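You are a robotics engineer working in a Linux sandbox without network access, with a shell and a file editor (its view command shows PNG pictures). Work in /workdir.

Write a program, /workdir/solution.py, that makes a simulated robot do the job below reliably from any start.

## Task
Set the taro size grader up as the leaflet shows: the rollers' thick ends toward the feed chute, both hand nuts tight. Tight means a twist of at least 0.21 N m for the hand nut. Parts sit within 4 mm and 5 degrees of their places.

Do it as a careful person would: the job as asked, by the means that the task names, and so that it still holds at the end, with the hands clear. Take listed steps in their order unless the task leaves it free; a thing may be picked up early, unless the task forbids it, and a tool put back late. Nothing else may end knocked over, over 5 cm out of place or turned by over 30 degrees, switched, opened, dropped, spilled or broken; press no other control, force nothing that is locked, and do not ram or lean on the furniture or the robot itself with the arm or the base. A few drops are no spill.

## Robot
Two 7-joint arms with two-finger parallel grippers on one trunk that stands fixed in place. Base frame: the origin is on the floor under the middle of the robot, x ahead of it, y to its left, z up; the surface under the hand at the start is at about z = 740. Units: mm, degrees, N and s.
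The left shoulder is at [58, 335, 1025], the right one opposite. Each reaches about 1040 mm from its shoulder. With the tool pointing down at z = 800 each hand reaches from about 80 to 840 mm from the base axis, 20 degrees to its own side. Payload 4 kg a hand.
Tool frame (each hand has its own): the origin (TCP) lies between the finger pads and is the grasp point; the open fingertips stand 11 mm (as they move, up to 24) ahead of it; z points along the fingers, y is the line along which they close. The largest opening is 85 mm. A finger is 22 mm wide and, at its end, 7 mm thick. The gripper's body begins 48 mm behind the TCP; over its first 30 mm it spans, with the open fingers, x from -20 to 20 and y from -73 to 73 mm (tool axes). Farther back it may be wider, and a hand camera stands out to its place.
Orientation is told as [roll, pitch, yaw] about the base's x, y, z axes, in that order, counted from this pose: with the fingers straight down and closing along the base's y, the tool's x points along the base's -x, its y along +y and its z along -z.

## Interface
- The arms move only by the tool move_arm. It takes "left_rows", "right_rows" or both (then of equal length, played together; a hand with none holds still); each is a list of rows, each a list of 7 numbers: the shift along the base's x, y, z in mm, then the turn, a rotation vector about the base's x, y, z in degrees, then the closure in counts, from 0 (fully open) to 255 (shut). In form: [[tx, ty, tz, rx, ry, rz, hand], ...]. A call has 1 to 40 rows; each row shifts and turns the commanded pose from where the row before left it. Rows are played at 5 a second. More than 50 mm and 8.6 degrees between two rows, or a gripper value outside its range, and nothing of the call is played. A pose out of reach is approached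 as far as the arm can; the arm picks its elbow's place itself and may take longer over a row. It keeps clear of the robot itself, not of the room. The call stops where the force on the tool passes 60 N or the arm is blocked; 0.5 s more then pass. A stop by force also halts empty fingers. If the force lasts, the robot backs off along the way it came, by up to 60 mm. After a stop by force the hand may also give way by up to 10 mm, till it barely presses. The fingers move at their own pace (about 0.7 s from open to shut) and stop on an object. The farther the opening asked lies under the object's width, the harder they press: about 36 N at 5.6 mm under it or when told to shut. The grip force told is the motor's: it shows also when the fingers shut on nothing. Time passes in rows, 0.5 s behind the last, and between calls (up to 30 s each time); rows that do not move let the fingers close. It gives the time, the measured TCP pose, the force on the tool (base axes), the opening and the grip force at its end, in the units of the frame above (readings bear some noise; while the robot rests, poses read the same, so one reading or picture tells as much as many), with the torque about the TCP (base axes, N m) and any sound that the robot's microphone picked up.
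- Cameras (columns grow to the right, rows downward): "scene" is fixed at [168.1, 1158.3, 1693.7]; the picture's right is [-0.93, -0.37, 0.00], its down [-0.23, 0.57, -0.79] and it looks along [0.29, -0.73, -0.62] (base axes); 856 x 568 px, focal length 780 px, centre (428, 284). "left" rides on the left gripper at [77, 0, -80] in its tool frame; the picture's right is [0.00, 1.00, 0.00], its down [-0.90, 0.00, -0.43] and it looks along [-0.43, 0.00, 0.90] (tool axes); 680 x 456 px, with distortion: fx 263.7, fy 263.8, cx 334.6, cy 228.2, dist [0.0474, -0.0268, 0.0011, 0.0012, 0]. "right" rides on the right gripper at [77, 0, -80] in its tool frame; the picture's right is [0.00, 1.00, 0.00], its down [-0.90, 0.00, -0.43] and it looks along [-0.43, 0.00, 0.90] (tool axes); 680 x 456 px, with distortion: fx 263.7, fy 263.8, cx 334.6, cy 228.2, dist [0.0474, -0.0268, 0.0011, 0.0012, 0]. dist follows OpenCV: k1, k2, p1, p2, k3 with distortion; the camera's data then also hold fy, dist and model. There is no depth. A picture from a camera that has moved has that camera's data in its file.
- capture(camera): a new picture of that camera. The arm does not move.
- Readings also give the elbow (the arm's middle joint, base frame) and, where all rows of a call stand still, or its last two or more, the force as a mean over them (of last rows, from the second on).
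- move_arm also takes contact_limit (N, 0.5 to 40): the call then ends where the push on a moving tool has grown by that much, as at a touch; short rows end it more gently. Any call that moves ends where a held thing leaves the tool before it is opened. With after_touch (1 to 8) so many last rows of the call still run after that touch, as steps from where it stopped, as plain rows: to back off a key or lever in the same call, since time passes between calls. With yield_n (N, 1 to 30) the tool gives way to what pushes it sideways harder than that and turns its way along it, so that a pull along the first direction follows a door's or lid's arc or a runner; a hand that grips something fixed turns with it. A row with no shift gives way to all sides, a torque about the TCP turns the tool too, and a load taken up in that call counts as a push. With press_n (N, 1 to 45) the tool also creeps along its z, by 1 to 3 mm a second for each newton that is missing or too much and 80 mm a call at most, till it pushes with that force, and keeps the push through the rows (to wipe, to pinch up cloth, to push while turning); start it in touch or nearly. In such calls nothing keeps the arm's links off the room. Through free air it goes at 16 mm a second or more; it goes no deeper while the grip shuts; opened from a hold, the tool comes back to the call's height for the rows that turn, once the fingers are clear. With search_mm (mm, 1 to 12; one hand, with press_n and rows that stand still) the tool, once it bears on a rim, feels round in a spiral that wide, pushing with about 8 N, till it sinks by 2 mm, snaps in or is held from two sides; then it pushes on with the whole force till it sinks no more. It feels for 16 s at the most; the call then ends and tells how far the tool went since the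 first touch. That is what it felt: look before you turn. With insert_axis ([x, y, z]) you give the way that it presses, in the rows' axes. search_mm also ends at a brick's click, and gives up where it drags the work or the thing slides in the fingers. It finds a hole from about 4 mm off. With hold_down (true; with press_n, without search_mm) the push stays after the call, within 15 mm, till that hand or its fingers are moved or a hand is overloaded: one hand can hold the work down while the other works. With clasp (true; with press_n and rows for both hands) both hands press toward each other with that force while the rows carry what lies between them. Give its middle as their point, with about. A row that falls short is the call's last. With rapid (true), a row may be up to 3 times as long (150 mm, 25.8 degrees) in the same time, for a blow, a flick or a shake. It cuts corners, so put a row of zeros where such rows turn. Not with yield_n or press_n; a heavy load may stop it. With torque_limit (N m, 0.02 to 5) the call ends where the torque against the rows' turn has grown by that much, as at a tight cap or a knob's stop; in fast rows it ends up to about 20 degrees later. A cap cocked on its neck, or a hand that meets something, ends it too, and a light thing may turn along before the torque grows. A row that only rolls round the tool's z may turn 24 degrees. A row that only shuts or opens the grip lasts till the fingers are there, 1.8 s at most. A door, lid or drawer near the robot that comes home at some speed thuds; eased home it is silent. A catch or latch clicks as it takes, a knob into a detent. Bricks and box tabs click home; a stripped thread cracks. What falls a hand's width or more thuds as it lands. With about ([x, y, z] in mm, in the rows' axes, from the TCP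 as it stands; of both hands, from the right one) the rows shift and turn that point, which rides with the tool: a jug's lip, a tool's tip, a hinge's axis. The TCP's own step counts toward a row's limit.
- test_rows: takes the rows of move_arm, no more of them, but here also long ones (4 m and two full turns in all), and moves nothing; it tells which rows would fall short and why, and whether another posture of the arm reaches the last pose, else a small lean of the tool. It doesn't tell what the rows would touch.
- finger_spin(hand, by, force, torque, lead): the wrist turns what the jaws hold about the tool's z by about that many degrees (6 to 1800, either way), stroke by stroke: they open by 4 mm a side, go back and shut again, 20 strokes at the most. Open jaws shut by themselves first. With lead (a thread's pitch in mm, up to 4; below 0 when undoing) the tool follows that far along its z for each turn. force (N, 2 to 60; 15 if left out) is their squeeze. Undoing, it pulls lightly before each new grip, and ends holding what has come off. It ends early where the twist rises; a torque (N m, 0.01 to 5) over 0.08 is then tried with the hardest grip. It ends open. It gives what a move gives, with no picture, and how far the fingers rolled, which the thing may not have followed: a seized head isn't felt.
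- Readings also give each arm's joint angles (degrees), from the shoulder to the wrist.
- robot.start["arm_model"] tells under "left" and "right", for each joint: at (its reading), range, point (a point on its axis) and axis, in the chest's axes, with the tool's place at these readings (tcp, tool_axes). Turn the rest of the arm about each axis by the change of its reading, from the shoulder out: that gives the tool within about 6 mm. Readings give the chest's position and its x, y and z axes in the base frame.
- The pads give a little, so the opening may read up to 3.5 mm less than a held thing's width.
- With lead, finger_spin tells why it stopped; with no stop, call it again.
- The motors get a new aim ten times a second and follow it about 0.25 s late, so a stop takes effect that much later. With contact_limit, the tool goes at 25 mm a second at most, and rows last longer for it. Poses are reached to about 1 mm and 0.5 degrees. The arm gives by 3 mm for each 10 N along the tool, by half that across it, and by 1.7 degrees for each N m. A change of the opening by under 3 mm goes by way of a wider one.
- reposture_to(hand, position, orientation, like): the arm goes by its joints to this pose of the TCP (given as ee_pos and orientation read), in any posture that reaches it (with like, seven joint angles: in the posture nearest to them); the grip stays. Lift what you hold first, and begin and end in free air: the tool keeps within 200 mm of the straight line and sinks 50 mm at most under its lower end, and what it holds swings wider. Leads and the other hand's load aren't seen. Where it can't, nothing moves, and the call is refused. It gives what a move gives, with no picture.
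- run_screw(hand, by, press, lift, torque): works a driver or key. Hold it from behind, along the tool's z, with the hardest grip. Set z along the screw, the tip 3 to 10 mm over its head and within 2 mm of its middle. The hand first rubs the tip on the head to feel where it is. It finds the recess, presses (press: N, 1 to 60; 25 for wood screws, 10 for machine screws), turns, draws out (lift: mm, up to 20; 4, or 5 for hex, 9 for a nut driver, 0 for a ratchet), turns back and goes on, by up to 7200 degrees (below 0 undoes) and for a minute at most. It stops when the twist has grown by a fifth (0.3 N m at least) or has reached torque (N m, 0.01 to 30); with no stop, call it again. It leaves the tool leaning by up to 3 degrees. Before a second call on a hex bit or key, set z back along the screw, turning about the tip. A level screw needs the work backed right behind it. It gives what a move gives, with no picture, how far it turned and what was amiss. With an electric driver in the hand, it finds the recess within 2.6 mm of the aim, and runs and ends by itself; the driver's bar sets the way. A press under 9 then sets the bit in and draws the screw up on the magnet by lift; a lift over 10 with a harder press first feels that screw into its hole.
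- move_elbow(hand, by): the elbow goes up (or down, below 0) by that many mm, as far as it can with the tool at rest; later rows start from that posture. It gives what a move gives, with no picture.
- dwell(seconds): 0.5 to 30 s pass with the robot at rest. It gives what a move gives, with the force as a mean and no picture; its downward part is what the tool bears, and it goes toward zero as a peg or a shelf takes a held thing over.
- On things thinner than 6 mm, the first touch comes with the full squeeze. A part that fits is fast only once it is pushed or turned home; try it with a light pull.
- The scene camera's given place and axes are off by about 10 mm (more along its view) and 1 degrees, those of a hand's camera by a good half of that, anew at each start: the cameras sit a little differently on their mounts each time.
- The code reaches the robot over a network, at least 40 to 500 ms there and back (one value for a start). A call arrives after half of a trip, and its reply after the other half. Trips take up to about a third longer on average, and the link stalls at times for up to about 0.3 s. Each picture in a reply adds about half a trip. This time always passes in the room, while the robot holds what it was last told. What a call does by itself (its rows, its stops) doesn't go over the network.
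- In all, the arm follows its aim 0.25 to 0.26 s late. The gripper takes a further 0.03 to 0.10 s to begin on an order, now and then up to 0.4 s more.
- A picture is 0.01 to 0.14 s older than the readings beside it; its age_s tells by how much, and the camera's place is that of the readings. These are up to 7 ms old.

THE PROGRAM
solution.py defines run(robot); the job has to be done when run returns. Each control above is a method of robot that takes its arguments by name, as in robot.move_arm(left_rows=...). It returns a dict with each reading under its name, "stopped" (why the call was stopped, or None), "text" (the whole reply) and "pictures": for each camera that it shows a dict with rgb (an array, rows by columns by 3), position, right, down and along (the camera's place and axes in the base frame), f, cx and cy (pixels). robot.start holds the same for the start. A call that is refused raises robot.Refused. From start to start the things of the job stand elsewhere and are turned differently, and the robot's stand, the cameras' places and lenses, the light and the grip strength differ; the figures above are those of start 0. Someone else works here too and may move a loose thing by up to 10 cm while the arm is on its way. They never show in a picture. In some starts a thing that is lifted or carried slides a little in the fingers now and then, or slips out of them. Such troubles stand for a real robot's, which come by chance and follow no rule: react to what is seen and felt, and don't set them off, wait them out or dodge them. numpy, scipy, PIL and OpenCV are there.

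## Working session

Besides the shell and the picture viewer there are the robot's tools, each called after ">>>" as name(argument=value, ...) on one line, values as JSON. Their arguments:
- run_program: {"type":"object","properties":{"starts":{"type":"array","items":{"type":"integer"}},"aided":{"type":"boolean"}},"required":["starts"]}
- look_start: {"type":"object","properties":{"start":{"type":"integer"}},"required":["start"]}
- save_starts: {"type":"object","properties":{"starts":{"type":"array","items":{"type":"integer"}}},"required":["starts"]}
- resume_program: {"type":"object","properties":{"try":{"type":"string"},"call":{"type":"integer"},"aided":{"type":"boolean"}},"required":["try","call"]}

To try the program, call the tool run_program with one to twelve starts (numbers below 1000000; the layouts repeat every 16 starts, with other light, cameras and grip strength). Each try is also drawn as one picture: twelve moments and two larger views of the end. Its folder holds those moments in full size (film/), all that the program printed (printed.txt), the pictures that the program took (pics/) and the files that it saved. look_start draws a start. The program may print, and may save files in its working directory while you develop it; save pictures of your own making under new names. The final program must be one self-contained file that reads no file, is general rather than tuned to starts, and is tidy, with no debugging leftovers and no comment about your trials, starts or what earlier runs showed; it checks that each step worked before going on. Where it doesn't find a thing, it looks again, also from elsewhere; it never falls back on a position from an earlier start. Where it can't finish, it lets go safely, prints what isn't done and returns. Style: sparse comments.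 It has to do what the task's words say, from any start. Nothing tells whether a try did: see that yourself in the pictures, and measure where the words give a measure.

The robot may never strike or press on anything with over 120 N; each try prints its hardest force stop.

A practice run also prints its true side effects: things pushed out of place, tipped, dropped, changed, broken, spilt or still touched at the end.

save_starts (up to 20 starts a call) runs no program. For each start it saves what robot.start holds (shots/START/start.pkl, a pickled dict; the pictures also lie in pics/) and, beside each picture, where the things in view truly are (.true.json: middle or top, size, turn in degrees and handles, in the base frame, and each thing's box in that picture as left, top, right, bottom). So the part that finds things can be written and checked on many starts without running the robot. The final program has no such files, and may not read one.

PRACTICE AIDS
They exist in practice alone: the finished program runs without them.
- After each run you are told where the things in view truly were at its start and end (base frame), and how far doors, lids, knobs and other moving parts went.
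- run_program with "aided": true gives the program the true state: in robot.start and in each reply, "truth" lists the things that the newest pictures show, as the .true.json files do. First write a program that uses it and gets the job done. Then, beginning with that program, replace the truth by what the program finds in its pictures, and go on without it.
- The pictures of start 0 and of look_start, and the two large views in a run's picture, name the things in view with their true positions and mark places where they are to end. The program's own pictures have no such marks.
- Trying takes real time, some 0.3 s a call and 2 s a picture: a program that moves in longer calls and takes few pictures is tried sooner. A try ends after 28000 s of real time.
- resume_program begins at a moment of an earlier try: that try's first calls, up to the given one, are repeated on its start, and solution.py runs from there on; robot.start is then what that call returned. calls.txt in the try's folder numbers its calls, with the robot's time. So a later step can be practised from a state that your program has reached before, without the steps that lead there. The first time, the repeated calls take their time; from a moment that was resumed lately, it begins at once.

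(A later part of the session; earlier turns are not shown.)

```bash
cd /workdir; cat src/i_job.py
```

```text
# ---------------------------------------------------------------- the job

TIGHT, PITCH = 0.38, 1.25
MOST_SETBACKS = 12


def check(stopped):
    if stopped:
        raise Setback(stopped)


class Job:
    def __init__(self, robot):
        self.robot = robot
        self.arms = [Arm(robot, hand) for hand in HANDS]
        for arm, other in zip(self.arms, self.arms[::-1]):
            arm.neighbour = other.body()
        self.scene, self.busy = None, self.arms[0]
        self.held = self.grasp = None

    # moving and looking

    def hand(self, arm, opening=None):
        load = (self.held.model, inv(self.grasp.tool)) if self.held and arm is self.busy else None
        return Hand(arm, self.scene.obstacles(self.held), arm.opening, opening or arm.opening, load=load)

    def go(self, arm, goal, opening=None):
        """Moves one hand, once the other is out of the way."""
        if goal is None:
            raise Setback("there is no room for the hand")
        if arm is not self.busy:
            self.travel(self.busy, self.busy.parking)
        self.busy = arm
        self.travel(arm, goal, opening)

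    def travel(self, arm, goal, opening=None):
        poses = self.hand(arm, opening).route(goal) if self.scene else arm.sweep(arm.aim, goal)
        check(arm.travel(poses, opening, most_turn=45 if arm.side < 0 else 100))

    def withdraw(self, direction, least=30, cramped=False):
        """Moves the hand carefully out into the open."""
        arm = self.busy
        out = self.hand(arm).way_out(arm.aim, direction, least)
        out = arm.within_reach(moved(arm.aim, direction * least)) if out is None else out
        poses = glide(arm.aim, out, step=12, turn_step=3)
        felt = len(poses) if cramped else 1
        check(arm.play(poses[:felt], rest=0, contact_limit=15) or arm.play(poses[felt:]))

    def look_from(self, arm, pose):
        self.go(arm, arm.within_reach(pose), 85)
        return arm.look()

    def look_at(self, arm, centre, distance, earlier):
        """Adds a view of a point to the earlier ones, if the hand can get to see it."""
        pose = viewpoint(arm, self.scene, centre, distance, earlier[-5:])
        return earlier if pose is None else earlier + [self.look_from(arm, pose)]

    def survey(self, shift):
        """Finds the grader, corrects both cameras' mounts on it, and finds all else."""
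        views, close, self.scene = [], [], None
        for arm in self.arms[::-1]:
            arm.mount[:] = 0
            self.travel(arm, moved(arm.aim, Z * max(arm.parking[2, 3] - arm.aim[2, 3], 0)))
            self.travel(arm, arm.parking)
        for arm in self.arms:
            views.append(self.look_from(arm, pointing((400, arm.side * 350, 1040), 180, (0, -10))))
            for x, y, z in ((680, 330, 1060), (540, 60, 1080)):
                close.append(self.look_from(arm, pointing((x - shift, arm.side * (y - shift), z), 180, (0, -25))))
            grader = find_grader(close[-2:]) if arm is self.arms[0] else grader
            if grader is None:
                raise Setback("the grader is not to be seen")
            for y, yaw, lean in ((-40, 90, 12), (120, 0, 5), (200, -90, 8), (330, 0, 0)):
                close.append(self.look_from(arm, grader @ pointing((-50, arm.side * y, 225), 180 + arm.side * yaw, (0, -lean))))
            views.append(self.look_from(arm, pointing((380, arm.side * 60, 1030), 180, (0, -10))))
        grader = fit(GRADER, grader, close, reaches=(10, 10, 6, 4, 2.5), calibrate=True).pose
        own = {arm.hand: fit(GRADER, grader, [v for v in close if v.mount is arm.mount], reaches=(2.5, 2, 2), calibrate=True)
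               for arm in self.arms}
        scene = Scene({hand: found.pose for hand, found in own.items()})
        trace('grader', untwist(scene.grader), [a.mount for a in self.arms], [(untwist(f.pose), f.match) for f in own.values()])
        if min(found.match for found in own.values()) < 0.5 or not scene.find_surroundings(views + close):
            raise Setback("the grader and its leaflet are not seen clearly")
        scene.search(views + close)
        self.scene = scene

    def look_round(self, part):
        """Looks for a part from several sides of where it last was, then all over the bench."""
        scene, last, part.sought = self.scene, part.centre(), True
        corner, size = scene.limits[0], scene.limits[1] - scene.limits[0]
        bench = carry(scene.grader, level(corner + size * np.mgrid[0.2:0.6:2j, 0.13:0.87:4j].reshape(2, -1).T, 0))
        views = []
        for spot in [last, last] + sorted(bench, key=lambda point: norm(point - last)):
            arm = min(self.arms, key=lambda a: norm(a.shoulder - spot) - 100 * (a is self.busy))
            for _ in range(3):
                views = self.look_at(arm, np.r_[spot[:2], TABLE + 30], 210, views)
            scene.search(views[-6:], spot)
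            if part.pose is not None:
                return

    def look_closely(self, part):
        """Checks from two sides that a fitted part sits in its place."""
        arm, centre = self.busy, part.centre()
        views = [arm.look()] if norm(arm.pose[:3, 3] - centre) < 100 + part.model.radius else []
        for _ in range(2 - len(views)):
            views = self.look_at(arm, centre, 70 + 0.4 * part.model.radius, views)
        part.fitted = self.scene.verify(part, views)

    def unconfirmed(self, parts):
        """Those of the fitted parts that pictures from above do not show in their places."""
        views = []
        for y in (-140, 30, 200):
            views = self.look_at(self.busy, carry(self.scene.grader, np.array([-20, y, 100])), 170, views)
        ratings = [self.scene.rate(part, part.pose, views, SEATED, FINE) for part in parts]
        return [part for part, seen in zip(parts, ratings) if seen.score < 0.4 or part.shift_to(seen.pose) > 3.5]

    # handling a part

    def grip(self, part, move):
        arm, grasp, part.pose = move.arm, move.grasp, move.source
        tool = part.pose @ grasp.taking
        self.go(arm, Hand(arm, self.scene.obstacles(), grasp.opening).way_out(tool, -tool[:3, 2], 45), grasp.opening)
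        if not self.scene.confirm(part, arm.look()):
            raise Surprise("things are not where they were")
        tool = part.pose @ grasp.taking
        near = tool @ at(z=-32)
        check(arm.feel(near) or arm.settle(near, 1.5 * part.kind.play))
        stopped = arm.feel(tool, step=3)
        trace('at grasp', untwist(inv(tool) @ arm.pose))
        if stopped and norm((arm.pose - tool)[:3, 3]) > 3:
            part.lose()
            raise Setback(stopped)
        arm.settle(tool, 1.5 * part.kind.play)
        miss = untwist(inv(tool) @ arm.pose)
        arm.play([], opening=0, rest=3)
        trace('closed', arm.opening, arm.force, miss)
        if not arm.holds(grasp.width):
            part.lose()
            arm.play([], opening=grasp.opening, rest=3)
            raise Setback("the fingers did not close on it")
        self.held, self.grasp = part, grasp._replace(tool=grasp.tool @ twist(miss * (1, 0, 1, 0, 1, 0)))

    def check_grip(self):
        if not self.busy.holds(self.grasp.width):
            raise Setback("it has left the fingers")

    def check_hold(self, view):
        """Measures how the part sits in the fingers. Gives how far it has slid; None if that is not to be seen."""
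        arm, part = self.busy, self.held
        part.pose = arm.pose @ inv(self.grasp.tool)
        pose = self.scene.in_hand(part, view, arm.pose @ at(z=fingertip(self.grasp.width) - 10))
        if pose is None:
            return None
        slid, part.pose, self.grasp = part.shift_to(pose), pose, self.grasp._replace(tool=inv(pose) @ arm.pose)
        return slid

    def hover(self, target):
        """Carries the part to above its target. Gives a view of it there; None if it does not show the part."""
        arm = self.busy
        for _ in range(3):
            if not Planner(self.scene, self.arms, self.held).can_put(arm, self.grasp, target):
                raise Setback("it has slid too far in the fingers")
            self.go(arm, self.hand(arm).way_out(target @ self.grasp.tool, Z))
            self.check_grip()
            view = arm.look()
            slid = self.check_hold(view)
            if slid is None or slid < 5:
                break
        return None if slid is None else view

    def set_down(self, target):
        arm, part = self.busy, self.held
        self.hover(target)
        tool = target @ self.grasp.tool
        if not arm.feel(moved(tool, 5 * Z), limit=4):
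            check(arm.press(2.5, tool[2, 3]))
        self.check_grip()
        self.let_go(target)
        if part.lies_flat():
            self.scene.confirm(part, arm.look())
        else:
            part.lose()

    def seat(self):
        """Lowers the held part into its place, and lets it feel its way in where it catches."""
        arm, part = self.busy, self.held
        depth = 9.5 if part.kind is NUT else 2.5
        for _ in range(3):
            view = self.hover(part.goal)
            if view is None:
                raise Setback("it is not in the fingers as it was")
            target = self.scene.seat(part, arm.hand, view)
            tool = target @ self.grasp.tool
            over, floor = moved(tool, Z * (part.kind.entry + 3)), tool[2, 3]
            if over[2, 3] < arm.aim[2, 3] - 30:
                check(arm.settle(moved(tool, Z * (arm.aim[2, 3] - floor)), 1.2))
            check(arm.feel(over) or arm.settle(over, part.kind.play, 1.2 * part.model.radius))
            trace('over', (arm.pose - over)[:3, 3], untwist(inv(over) @ arm.pose)[3:], arm.force)
            check(arm.press(2.5, floor))
            trace('down', (arm.pose - tool)[:3, 3], untwist(inv(tool) @ arm.pose)[3:], arm.force, self.robot.last[arm.hand + '_torque'])
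            if arm.pose[2, 3] > floor + depth:
                if part.kind in (BAR, NUT) and arm.pose[2, 3] > floor + part.kind.entry - 6:
                    arm.play([], rest=3, press_n=6, search_mm=5, insert_axis=[0, 0, -1])
                    check(arm.press(2.5, floor))
                else:
                    check(arm.press(3, floor, yield_n=1))
                trace('yielded', (arm.pose - tool)[:3, 3], untwist(inv(tool) @ arm.pose)[3:], arm.force, self.robot.last[arm.hand + '_torque'])
            self.check_grip()
            if arm.pose[2, 3] < floor + depth:
                return target
            self.withdraw(Z, 10)
        raise Setback("it does not go in")

    def tighten(self, target):
        """Spins the nut down until the twist is reached, and tries that twist once more."""
        arm, part, axis = self.busy, self.held, target[:3, 3]
        part.pose, self.held = target, None
        centred = pointing(np.r_[axis[:2], arm.pose[2, 3]], yaw_and_lean(arm.pose)[0])
        if norm(untwist(inv(centred) @ arm.pose)) > 2.5:
            arm.play([], opening=42, rest=3)
            check(arm.feel(centred) or arm.settle(centred, 0.8))
        reached = 0
        for _ in range(7):
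            reply = arm.read(self.robot.finger_spin(hand=arm.hand, by=90 if reached else 720, torque=TIGHT, lead=PITCH))
            arm.closure = closure_for(arm.opening)
            trace('spin', (arm.pose - target @ self.grasp.tool)[:3, 3], arm.opening, arm.force, arm.roll)
            if reply["stopped"] and "torque asked" not in reply["stopped"]:
                break
            reached = reached + 1 if reply["stopped"] else 0
            if reached == 2:
                return
        part.lose()
        raise Setback("the nut does not tighten")

    def let_go(self, target=None):
        arm, part, self.held = self.busy, self.held, None
        arm.play([], opening=max(let_go_opening(self.grasp), arm.opening), rest=3)
        trace('opened', arm.opening, arm.force)
        if part:
            part.pose = target
        self.withdraw(-arm.pose[:3, 2], 45)

    def carry_out(self, part, move):
        on_stud = part.kind is NUT and norm((part.pose - part.goal)[:2, 3]) < 4 and part.shift_to(part.goal) < 10
        way_up, cramped = self.scene.way_up(part), not part.lies_flat()
        self.grip(part, move)
        if not on_stud:
            self.withdraw(way_up, cramped=cramped)
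            self.check_grip()
            trace('lifted', move.arm.opening, move.arm.force, self.robot.last[move.arm.hand + '_torque'])
        if move.target is not part.goal and not on_stud:
            return self.set_down(move.target)
        target = self.scene.goal_for(part, move.arm.hand) if on_stud else self.seat()
        if part.kind is NUT:
            self.tighten(target)
        part.fitted = True
        self.let_go(target)
        self.look_closely(part)

    def clear_hands(self):
        """After a setback: sets down what is still held, and gets the hand into the open."""
        arm, part = self.busy, self.held
        if part:
            arm.play([], rest=3)
            part.pose = arm.pose @ inv(self.grasp.tool)
            if not arm.holds(self.grasp.width):
                self.held = None
                part.lose()
                self.withdraw(Z, 60)
        if self.held:
            try:
                self.withdraw(Z, 10)
                self.check_hold(arm.look())
                self.set_down(Planner(self.scene, self.arms, part).put_aside(arm, self.grasp))
            except Setback:
                if self.held and arm.holds(self.grasp.width):
                    arm.feel(moved(arm.aim, Z * (TABLE - self.hand(arm).bottom(arm.aim))), limit=4)
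                    part.pose = arm.pose @ inv(self.grasp.tool)
                    self.let_go(part.pose)
                    part.lose()
                raise
        elif not self.hand(arm).in_the_open(arm.aim):
            self.withdraw(-arm.pose[:3, 2])
        if arm.flipped:
            check(arm.play([arm.within_reach(moved(arm.aim, Z * max(1120 - arm.aim[2, 3], 0)))]))
            arm.unwind()

    # the steps

    def next_move(self, step):
        """The next part to take, and what to do with it."""
        scene, waiting = self.scene, [part for part in step if not part.fitted]
        loose = [part for part in scene.parts if not part.fitted and part.pose is not None]

        def planner(part, obstacles=None):
            return Planner(scene, self.arms, part, obstacles)

        def aside(parts):
            return ((part, planner(part).staged()) for part in parts)

        def shut_in(part):
            after = [(p.model, p.goal if p in step else p.pose) for p in scene.parts if p is not part and p.pose is not None]
            return not planner(part, after + scene.fixtures()).takings(1)

        def in_the_way(other):
            return any(planner(part, [o for o in scene.obstacles(part) if o[1] is not other.pose]).takings(1)
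                       for part in waiting if other is not part and not planner(part).takings(1))

        def direct():
            if len(waiting) == 2 and waiting[0].kind is waiting[1].kind:
                totals = []
                for _ in range(2):
                    waiting[0].pose, waiting[1].pose = waiting[1].pose, waiting[0].pose
                    totals.append(sum(min(planner(part).direct()[0], 30) + 100 * (norm((part.pose - other.goal)[:3, 3]) < 40)
                                      for part, other in zip(waiting, waiting[::-1])))
                if totals[0] < totals[1]:
                    waiting[0].pose, waiting[1].pose = waiting[1].pose, waiting[0].pose
            for part in waiting:
                yield part, planner(part).direct()[1]

        early = (part for part in loose if part not in step and len(waiting) == len(step) and shut_in(part))
        for part, move in itertools.chain(aside(early), direct(), aside(waiting), aside(filter(in_the_way, loose))):
            if move:
                return part, move
        for part in waiting:
            part.lose()
        raise Setback("no grasp reaches it")

    def advance(self, step):
        """Does the next piece of a step. Tells whether the step is done."""
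        if all(part.fitted for part in step):
            for part in self.unconfirmed(step):
                self.look_closely(part)
            return all(part.fitted for part in step)
        for part in self.scene.missing():
            if part.pose is None and (part in step or not part.sought):
                self.look_round(part)
            if part.pose is None and part in step:
                raise Setback(f"the {part.kind.name} is not to be seen")
        part, move = self.next_move(step)
        trace('PLAN', part.kind.name, move.arm.hand, 'seat' if move.target is part.goal else 'stage', fmt(move.source @ move.grasp.tool), '->', fmt(move.target @ move.grasp.tool), move.grasp.opening)
        try:
            self.carry_out(part, move)
        except Setback as setback:
            part.failed += [(move.arm.hand, move.grasp.tool)] * (not isinstance(setback, Surprise))
            raise
        return False

    def attempt(self, action, *arguments):
        try:
            return action(*arguments)
        except (Setback, self.robot.Refused) as setback:
            trace('SETBACK', setback)
            self.robot.capture(camera='scene')
            print("setback:", str(setback).split(";")[0])
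            return False

    def do_step(self, step):
        for _ in range(2 * len(step) + MOST_SETBACKS):
            if self.attempt(lambda: self.clear_hands() or self.advance(step)):
                return True
        return False

    def work(self):
        """Gives what is left undone."""
        for shift in (0, 50, -40):
            if self.scene is None:
                self.attempt(self.survey, shift)
        if self.scene is None:
            return ["everything: the grader was not found"]
        if all(self.do_step(step) for step in self.scene.steps[FIRST_STEP:]):
            doubts = self.attempt(self.unconfirmed, self.scene.parts[FIRST_STEP and 6:]) or []
        else:
            doubts = []
        for _ in range(4):
            if self.attempt(lambda: self.clear_hands() or self.travel(self.busy, self.busy.parking) or True):
                break
        return ([f"{part.kind.name} is not fitted" for part in self.scene.parts if not part.fitted]
                + [f"{part.kind.name} is no longer seen in its place" for part in doubts])
```

```bash
cd /workdir; cat src/a_geometry.py src/b_models.py src/f_parts.py
```

```text
"""Sets up the taro size grader: cups, rollers, keeper bars, hand nuts, feed chute.

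Lengths are in mm and angles in degrees. Poses are 4 x 4 matrices in the base frame.
"""
import itertools
from collections import namedtuple
from functools import lru_cache

import cv2
import numpy as np
from numpy.linalg import inv, norm
from scipy.ndimage import map_coordinates
from scipy.spatial.transform import Rotation

X, Y, Z = np.eye(3)
HANDS = ("left", "right")
TABLE = 740.0


# ---------------------------------------------------------------- geometry

def twist(v):
    T = np.eye(4)
    T[:3, :3] = Rotation.from_rotvec(v[3:6], degrees=True).as_matrix()
    T[:3, 3] = v[:3]
    return T


def untwist(T):
    return np.r_[T[:3, 3], Rotation.from_matrix(T[:3, :3]).as_rotvec(degrees=True)]


def at(x=0.0, y=0.0, z=0.0, yaw=0.0):
    return twist(np.array([x, y, z, 0, 0, yaw], float))


def turn(axis, angle):
    return twist(np.r_[0, 0, 0, np.asarray(axis, float) * angle])


def moved(T, shift):
    return at(*shift) @ T


def spun(T, axis, angle, centre=None):
    centre = T[:3, 3] if centre is None else centre
    return at(*centre) @ turn(axis, angle) @ at(*-centre) @ T


def carry(T, points):
    return points @ T[:3, :3].T + T[:3, 3]


def unit(v):
    return v / np.maximum(norm(v, axis=-1, keepdims=True), 1e-9)


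def wrap(angle):
    return (angle + 180) % 360 - 180


def heading(v):
    return np.degrees(np.arctan2(v[1], v[0]))


def angle_between(a, b):
    return np.degrees(np.arccos(np.clip(unit(a) @ unit(b), -1, 1)))


def rectangle(x0, x1, y0, y1):
    return np.array([(x0, y0), (x1, y0), (x1, y1), (x0, y1)], float)


def circle(radius, x=0.0, y=0.0, sides=24):
    a = np.linspace(0, 2 * np.pi, sides, endpoint=False)
    return np.c_[np.cos(a), np.sin(a)] * radius * (1 + 3.3 / sides ** 2) + (x, y)


def rounded(half_x, half_y, radius):
    points = []
    for k, (sx, sy) in enumerate([(1, 1), (-1, 1), (-1, -1), (1, -1)]):
        a = np.radians(90 * k + np.array([0, 30, 60, 90]))
        points.append(np.c_[np.cos(a), np.sin(a)] * radius + (sx * (half_x - radius), sy * (half_y - radius)))
    return np.vstack(points)


def level(outline, z):
    return np.c_[outline, np.full(len(outline), float(z))]


def along_line(a, b, spacing):
    count = min(max(1, round(norm(b - a) / spacing)), 100)
    return a + np.outer((np.arange(count) + 0.5) / count, b - a)


class Prism:
    """A convex solid between two outlines."""

    def __init__(self, outline, z0, z1, pose=np.eye(4), top=None, drawn=True, colour=None):
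        low = carry(pose, level(outline, z0))
        high = carry(pose, level(outline if top is None else top, z1))
        self.corners = np.vstack([low, high])
        self.drawn, self.colour = drawn, colour
        sides = unit(np.cross(np.roll(low, -1, 0) - low, high - low))
        self.normals = np.vstack([sides, -pose[:3, 2], pose[:3, 2]])
        self.offsets = (self.normals @ self.corners.T).max(1)
        self.edges = []
        for i in range(len(low)):
            j = (i + 1) % len(low)
            self.edges += [(low[i], low[j], sides[i], self.normals[-2]),
                           (high[i], high[j], sides[i], self.normals[-1]),
                           (low[j], high[j], sides[i], sides[j])]

    def distance(self, points):
        return (points @ self.normals.T - self.offsets).max(-1)

    def depth(self, eye, rays):
        """How far each ray runs before it meets the solid."""
        rate = rays @ self.normals.T
        crossing = (self.offsets - self.normals @ eye) / np.where(abs(rate) < 1e-9, 1e-9, rate)
        enter, leave = np.where(rate < 0, crossing, 0).max(1), np.where(rate < 0, np.inf, crossing).min(1)
        return np.where(enter < leave, enter, np.inf)

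    def hides(self, points, eye):
        start = points @ self.normals.T - self.offsets + 0.15
        end = eye @ self.normals.T - self.offsets + 0.15
        crossing = start / np.where(abs(start - end) < 1e-9, 1e-9, start - end)
        enter = np.where(start > 0, np.where(end < 0, crossing, 2), 0).max(1)
        leave = np.where((start <= 0) & (end > 0), crossing, 1).min(1)
        return enter < leave


def box(x0, x1, y0, y1, z0, z1, **options):
    return Prism(rectangle(x0, x1, y0, y1), z0, z1, **options)


class Model:
    """Solids and painted outlines, with sample points along their edges.

    A hollow thing is given the shell that the fingers can meet.
    """

    def __init__(self, solids, marks=(), spacing=3.0, shell=None):
        self.solids, self.shell, self.colour_name = solids, shell or solids, solids[0].colour
        self.corners = np.vstack([s.corners for s in solids])
        self.low, self.high = self.corners.min(0), self.corners.max(0)
        self.centre = (self.low + self.high) / 2
        self.radius = norm(self.corners - self.centre, axis=1).max()
        self.frame = np.vstack([along_line(a, b, 5) for s in self.shell for a, b, *_ in s.edges])
        lines = [(*edge, s.colour, False) for s in solids if s.drawn for edge in s.edges]
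        for outline, normal, colour in marks:
            for a, b in zip(outline, np.roll(outline, -1, 0)):
                lines.append((a, b, normal, unit(np.cross(b - a, normal)), colour, True))
        rows = [(point, unit(b - a), first, second, colour or "", painted)
                for a, b, first, second, colour, painted in lines for point in along_line(a, b, spacing)]
        if rows:
            points, along, first, second, colour, painted = map(np.array, zip(*rows))
            smooth = (first * second).sum(1) > 0.8
            filled = sum(np.min([s.distance(points + 0.2 * (i * first + j * second)) for s in solids], axis=0) < 0
                         for i in (-1, 1) for j in (-1, 1))
            keep = painted | smooth | (filled % 2 == 1)
            self.points, self.along, self.first, self.second = (a[keep] for a in (points, along, first, second))
            self.colour, self.painted, self.smooth = colour[keep], painted[keep], smooth[keep]

    def clearance(self, points, enough):
        near = points[((points > self.low - enough) & (points < self.high + enough)).all(1)]
        if not len(near):
            return enough
        return min(enough, *(s.distance(near).min() for s in self.shell))

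    def hides(self, points, eye):
        near = norm(np.cross(unit(points - eye), self.centre - eye), axis=1) < self.radius
        if near.any():
            near[near] = np.any([solid.hides(points[near], eye) for solid in self.solids], axis=0)
        return near


def gap(model, pose, others, enough=25.0):
    """The least distance from a model to others, given as (model, pose); at most enough."""
    for other, other_pose in others:
        relative = inv(other_pose) @ pose
        corners = carry(relative, model.corners)
        if (corners.min(0) < other.high + enough).all() and (corners.max(0) > other.low - enough).all():
            enough = other.clearance(carry(relative, model.frame), max(enough, 0))
            enough = min(enough, model.clearance(carry(inv(relative), other.frame), max(enough, 0)))
            if enough < 0:
                break
    return enough


# ---------------------------------------------------------------- the grader, its parts and the hand

GRADES = ("red", "orange", "yellow", "green")
BAY_PITCH, BAY_FLOOR, LABEL_ROW = 85.0, 5.0, -75.5
PLATE_MIDDLE, PLATE_TOP = 179.0, 125.3
SLOT, SLOT_DEPTH, STUD, STUD_LENGTH = 35.0, 12.0, 70.0, 21.0
TRAY_MIDDLE, TRAY_FLOOR = 248.3, 137.0
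SIDEWAYS = turn(Z, 90) @ turn(X, 90)


def bay(grade):
    return (GRADES.index(grade) - 1.5) * BAY_PITCH


def tray_walls(half_x, half_y, wall, z0, z1, **options):
    return [box(-half_x, wall - half_x, -half_y, half_y, z0, z1, **options),
            box(half_x - wall, half_x, -half_y, half_y, z0, z1, **options),
            box(-half_x, half_x, half_y - wall, half_y, z0, z1, **options),
            box(-half_x, half_x, -half_y, wall - half_y, z0, z1, **options)]


def grader_model():
    """Origin on the table amid the bays; x away from the labels, y toward the chute."""
    floor, top, notch = BAY_FLOOR, PLATE_TOP, PLATE_TOP - SLOT_DEPTH
    solids = [box(-85, 85, -188, 295.3, 0, floor)]
    for side in (-1, 1):
        plate = at(y=side * PLATE_MIDDLE)
        solids += [box(-85, 85, -9, 9, floor, notch, pose=plate),
                   box(-85, -40.8, -9, 9, notch, top, pose=plate),
                   box(-29.2, 29.2, -9, 9, notch, top, pose=plate),
                   box(40.8, 85, -9, 9, notch, top, pose=plate),
                   Prism(circle(3.8, -STUD, sides=12), top, top + STUD_LENGTH, plate),
                   Prism(circle(3.8, STUD, sides=12), top, top + 11, plate),
                   box(-1.4, 1.4, -170, 170, floor, floor + 6.5, pose=at(x=side * 63.3), drawn=False)]
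    solids += [box(-62, 62, y - 1.5, y + 1.5, floor, floor + 4.5, drawn=False) for y in (-BAY_PITCH, 0, BAY_PITCH)]
    tray = at(0, TRAY_MIDDLE, TRAY_FLOOR)
    solids += [box(-47.5, 47.5, -48.4, 48.4, -6, 0, pose=tray), *tray_walls(47.5, 48.4, 2.75, 0, 6.6, pose=tray)]
    solids += [box(-45, 45, y, y + 13, floor, TRAY_FLOOR - 6, drawn=False) for y in (205, 259)]
    labels = [(level(rectangle(-8.5, 8.5, -35, 35) + (LABEL_ROW, bay(g)), floor + 0.3), Z, g) for g in GRADES]
    return Model(solids, labels, spacing=4)


def cup_model(colour):
    body = Prism(rounded(58, 38.4, 5), 0, 56, top=rounded(58.5, 38.5, 5.7), colour=colour)
    shell = [box(-58.5, 58.5, -38.5, 38.5, 0, 3), *tray_walls(58.5, 38.5, 2.5, 0, 56)]
    return Model([body], [(level(rounded(56.2, 36.2, 4), 56), Z, None)], shell=shell)


def roller_model():
    """Origin amid the axis; y toward the thick end."""
    lying = turn(X, -90)
    steps = [Prism(circle(8 + 4 * k), 83.7 * (k - 2), 83.7 * (k - 1), lying, colour="blue") for k in range(4)]
    shell = [Prism(circle(8 + 4 * k, sides=8), 83.7 * (k - 2), 83.7 * (k - 1), lying) for k in range(4)]
    shaft = Prism(circle(5, sides=12), -189.5, 189.5, lying)
    return Model(steps + [shaft], shell=shell + [shaft])


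def bar_model():
    holes = [(level(circle(4.9, x, sides=16)[::side], 5 + 5 * side), side * Z, None)
             for x in (-STUD, STUD) for side in (1, -1)]
    return Model([box(-85, 85, -9, 9, 0, 10, colour="black")], holes, spacing=2)


def nut_model():
    solids = [Prism(circle(15.2), 5, 19, colour="red"), Prism(circle(9, sides=12), 0, 5, drawn=False)]
    holes = [(level(circle(4.5, sides=16), 19), Z, None), (level(circle(4.5, sides=16)[::-1], 0), -Z, None)]
    return Model(solids, holes, spacing=2)


def chute_model():
    """Open toward -y."""
    slope = np.array([(-43.2, 0), (40.2, 0), (40.2, 23.7), (-43.2, 9)])
    return Model(tray_walls(42.3, 43.2, 3, 0, 52, colour="grey")[:3]
                 + [Prism(slope, -39.3, 39.3, SIDEWAYS, colour="grey")])


CARD = at(z=3) @ turn(Y, 28)
GRADER = grader_model()
LEAFLET = Model([box(0, 3, -210, 210, 0, 294, pose=CARD), box(0, 192, -210, 210, 0, 2),
                 box(100, 104, -170, 170, 0, 185, drawn=False)], spacing=6)
ROLLER_REST = Model([box(-55, 55, y - 5, y + 5, 0, 33, drawn=False) for y in (-177, 177)]
                    + [box(-12, 12, -177, 177, 0, 9, drawn=False)])
WALL = Model([box(0, 500, -2000, 2000, 0, 1500, drawn=False)])


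def fingertip(opening):
    return np.sqrt(57.0 ** 2 - (opening / 2 - 5) ** 2) - 33.0


def fingers(opening):
    """The fingers and their linkage, in the tool's frame."""
    tip, pad = fingertip(opening), opening / 2
    solids = [box(-20, 20, -24, 24, -104, -49, drawn=False)]
    for side in (1, -1):
        pose = turn(Z, 90 - 90 * side)
        links = np.array([(pad, tip - 39), (0.2 * pad + 4, -90), (70, -75 - 0.6 * pad), (68 + 0.1 * pad, -66),
                          (pad + 33, tip - 49), (pad + 28, tip - 44), (pad + 13, tip - 39)], np.float32)
        solids += [box(-11, 11, pad, pad + 7, tip - 39, tip, pose=pose, drawn=False),
                   box(-8, 8, pad + 7, pad + 13, tip - 39, tip - 7, pose=pose, drawn=False),
                   Prism(cv2.convexHull(links)[:, 0], -16, 16, pose @ SIDEWAYS, drawn=False)]
    return solids


@lru_cache(None)
def hand_model(opening):
    return Model(fingers(opening) + [Prism(circle(39, sides=8), -260, -103, drawn=False),
                                     box(-55, -30, -18, 18, -123, -84, drawn=False),
                                     box(36, 100, -18, 18, -128, -78, drawn=False),
                                     box(35, 77, -47, 47, -170, -140, drawn=False)])


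# ---------------------------------------------------------------- how the parts are held and where they belong

# tool: the tool's pose in the part's frame while it holds it; taking: the same before the fingers shut.
Grasp = namedtuple("Grasp", "tool taking width opening cost")
# rescues: grasps that only serve to move it out of an awkward place; alike: turns that leave it looking the same;
# rests: the ways it usually lies; stands: the ways it may be put on the bench, the upright one first;
# mistaken: poses easily taken for the right one; marks: points that tell where it is;
# entry: its height over its seat when it could first touch; play: how exactly it has to be aimed.
Kind = namedtuple("Kind", "name model grasps rescues alike rests stands mistaken marks entry play")
TILTS = np.arange(-45, 46, 7.5)
SAME = np.eye(4)
QUARTERS = [turn(Z, a) for a in (0, 90, 180, 270)]


def grasps_at(point, closing, width, inset, cost=0.0, tilts=TILTS, gaps=(10, 5), lowest=-np.inf):
    """Grasps with the point this far behind the fingertips, which close along the given heading."""
    found = []
    for flip, tilt, spare in itertools.product((0, 180), tilts, gaps):
        tool = pointing(point, closing - 90 + flip) @ turn(Y, tilt) @ at(z=inset - fingertip(width))
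        tips = carry(tool, np.array([(x, 0, fingertip(width)) for x in (-10, 10)]))
        tool = moved(tool, (0, 0, max(lowest - tips[:, 2].min(), 0)))
        found.append(Grasp(tool, tool, width, round(width + 2 * spare), cost + (tilt / 60) ** 2))
    return found


def transformed(T, grasps):
    return [grasp._replace(tool=T @ grasp.tool, taking=T @ grasp.taking) for grasp in grasps]


def skewed(grasp, angle):
    """The grasp with the hand leant sideways; a light part turns to the pads as they shut."""
    tool = moved(grasp.tool, Z * (np.sin(np.radians(abs(angle))) * (grasp.opening / 2 + 7) - 1))
    tips = at(z=fingertip(grasp.width))
    return grasp._replace(tool=tool, taking=tool @ tips @ turn(X, angle) @ inv(tips), cost=grasp.cost + abs(angle))


def grounded(model, T):
    return moved(T, -Z * carry(T, model.corners)[:, 2].min())


def cup_kind(colour):
    grasps = [g for along in (0, -14, 14)
              for g in grasps_at((-57.3, along, 44), 0, 2.5, 12, abs(along) / 30)
              + grasps_at((57.3, along, 44), 0, 2.5, 12, 0.5 + abs(along) / 30)
              + grasps_at((2 * along, -37.3, 44), 90, 2.5, 12, abs(along) / 30)
              + grasps_at((2 * along, 37.3, 44), 90, 2.5, 12, abs(along) / 30)]
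    return Kind(f"{colour} cup", cup_model(colour), grasps, [], QUARTERS[::2], [SAME], [SAME], QUARTERS[:2],
                level(rectangle(-58, 58, -38, 38), 56), 7, 0.9)


def roller_kind():
    upright, lying = grasps_at((0, 48, 0), 0, 32, 12, tilts=(0,)), at(z=16) @ turn(X, 2.74)
    grasps = [g for angle in TILTS for g in transformed(turn(Y, angle), upright)]
    rescues = [g for y in (48, 28, 66) for g in grasps_at((0, y, 0), 0, 32, 12, 3 + abs(y - 48) / 4, TILTS[2:-2:2], (5,))]
    return Kind("roller", roller_model(), grasps, rescues, [turn(Y, a) for a in np.arange(0, 360, 7.5)],
                [at(z=30.5), lying], [lying], [SAME, at(y=-20), at(y=20)], np.outer((-180, 180), Y), 12, 0.6)


def bar_kind():
    model, places = bar_model(), ((-STUD, 0), (0, 1), (STUD, 3))
    grasps = [g for x, cost in places for g in grasps_at((x, 0, 0), 90, 18, 0, cost, TILTS[2:-2], (8, 5), 2)]
    edgeways = at(0, 9, 5) @ turn(X, 90)
    rescues = [rescue for x in (0, -35, -STUD) for rescue in
               [skewed(g, a) for g in grasps_at((x, 0, 0), 90, 18, 0, 0, TILTS[2:-2:2], (5,), 2) for a in (-14, -7, 7, 14)]
               + grasps_at((x, 0, 0), 90, 18, 0, 3, (-60, -45, -20, 0, 20, 45, 60), (5,), 2)
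               + transformed(edgeways, grasps_at((x, 0, 10), 90, 10, 0, 3, TILTS[2:-2:2], (6,), 10.5))]
    alike = [spin @ flip for spin in QUARTERS[::2] for flip in (SAME, at(z=10) @ turn(X, 180))]
    return Kind("keeper bar", model, grasps, rescues, alike, [SAME], [SAME, grounded(model, turn(X, -50))],
                [SAME, at(x=-18), at(x=18)], np.outer((-STUD, STUD), X) + 5 * Z, STUD_LENGTH, 0.5)


def nut_kind():
    model = nut_model()
    grasps = [g for a in range(0, 180, 30) for g in grasps_at((0, 0, 13), a, 31, 8, 0, TILTS[::2], (8, 5), 5)]
    rescues = grasps_at((0, 0, 12), 90, 31, 5, 3, (-90, 90), (5,)) + grasps_at((0, 0, 7), 90, 31, 3.5, 0, (-135, 135), (5,))
    return Kind("hand nut", model, grasps, rescues, [turn(Z, a) for a in range(0, 360, 15)], [SAME],
                [SAME, grounded(model, turn(Y, 90))], [SAME], np.outer((5, 19), Z), STUD_LENGTH - 10, 0.4)


def chute_kind():
    grasps = grasps_at((0, 41.7, 42), 90, 3, 10, 0.3, lowest=28)
    grasps += [g for side in (-1, 1) for y in (5, -15) for g in grasps_at((side * 40.8, y, 41), 0, 3, 11, lowest=24)]
    return Kind("feed chute", chute_model(), grasps, [], [SAME], [SAME], [SAME], QUARTERS,
                level(rectangle(-42, 42, -43, 43), 52), 7, 0.8)


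CUPS, ROLLER, BAR, NUT, CHUTE = [cup_kind(g) for g in GRADES], roller_kind(), bar_kind(), nut_kind(), chute_kind()

# The leaflet's steps: the kind of part, and its place in the grader's frame.
STEPS = [
    [(kind, at(0, bay(grade), BAY_FLOOR + 1)) for kind, grade in zip(CUPS, GRADES)],
    [(ROLLER, at(x, 0, PLATE_TOP - SLOT_DEPTH + 5)) for x in (SLOT, -SLOT)],
    [(BAR, at(0, y, PLATE_TOP)) for y in (PLATE_MIDDLE, -PLATE_MIDDLE)],
    [(NUT, at(-STUD, y, PLATE_TOP + 10)) for y in (PLATE_MIDDLE, -PLATE_MIDDLE)],
    [(CHUTE, at(0, TRAY_MIDDLE, TRAY_FLOOR))],
]


class Part:
    def __init__(self, kind, goal):
        self.kind, self.model, self.goal = kind, kind.model, goal
        self.pose, self.last_pose = None, goal
        self.fitted, self.sought, self.failed = False, False, []

    def centre(self):
        return carry(self.last_pose if self.pose is None else self.pose, self.model.centre)

    def shift_to(self, pose):
        return norm(carry(self.pose, self.kind.marks) - carry(pose, self.kind.marks), axis=1).max()

    def lose(self):
        self.pose, self.last_pose, self.fitted = None, self.pose, False

    def lies_flat(self):
        """Whether it is known to rest level, at a known height."""
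        return any(abs((self.pose @ alike)[2] - rest[2] - (0, 0, 0, TABLE)).max() < 1e-3
                   for rest in self.kind.rests for alike in self.kind.alike)

    def reluctance(self, arm, grasp):
        """An extra cost for grasps like those that have failed."""
        return sum(4 for hand, tool in self.failed if hand == arm.hand and norm(untwist(inv(tool) @ grasp.tool)) < 25)
```

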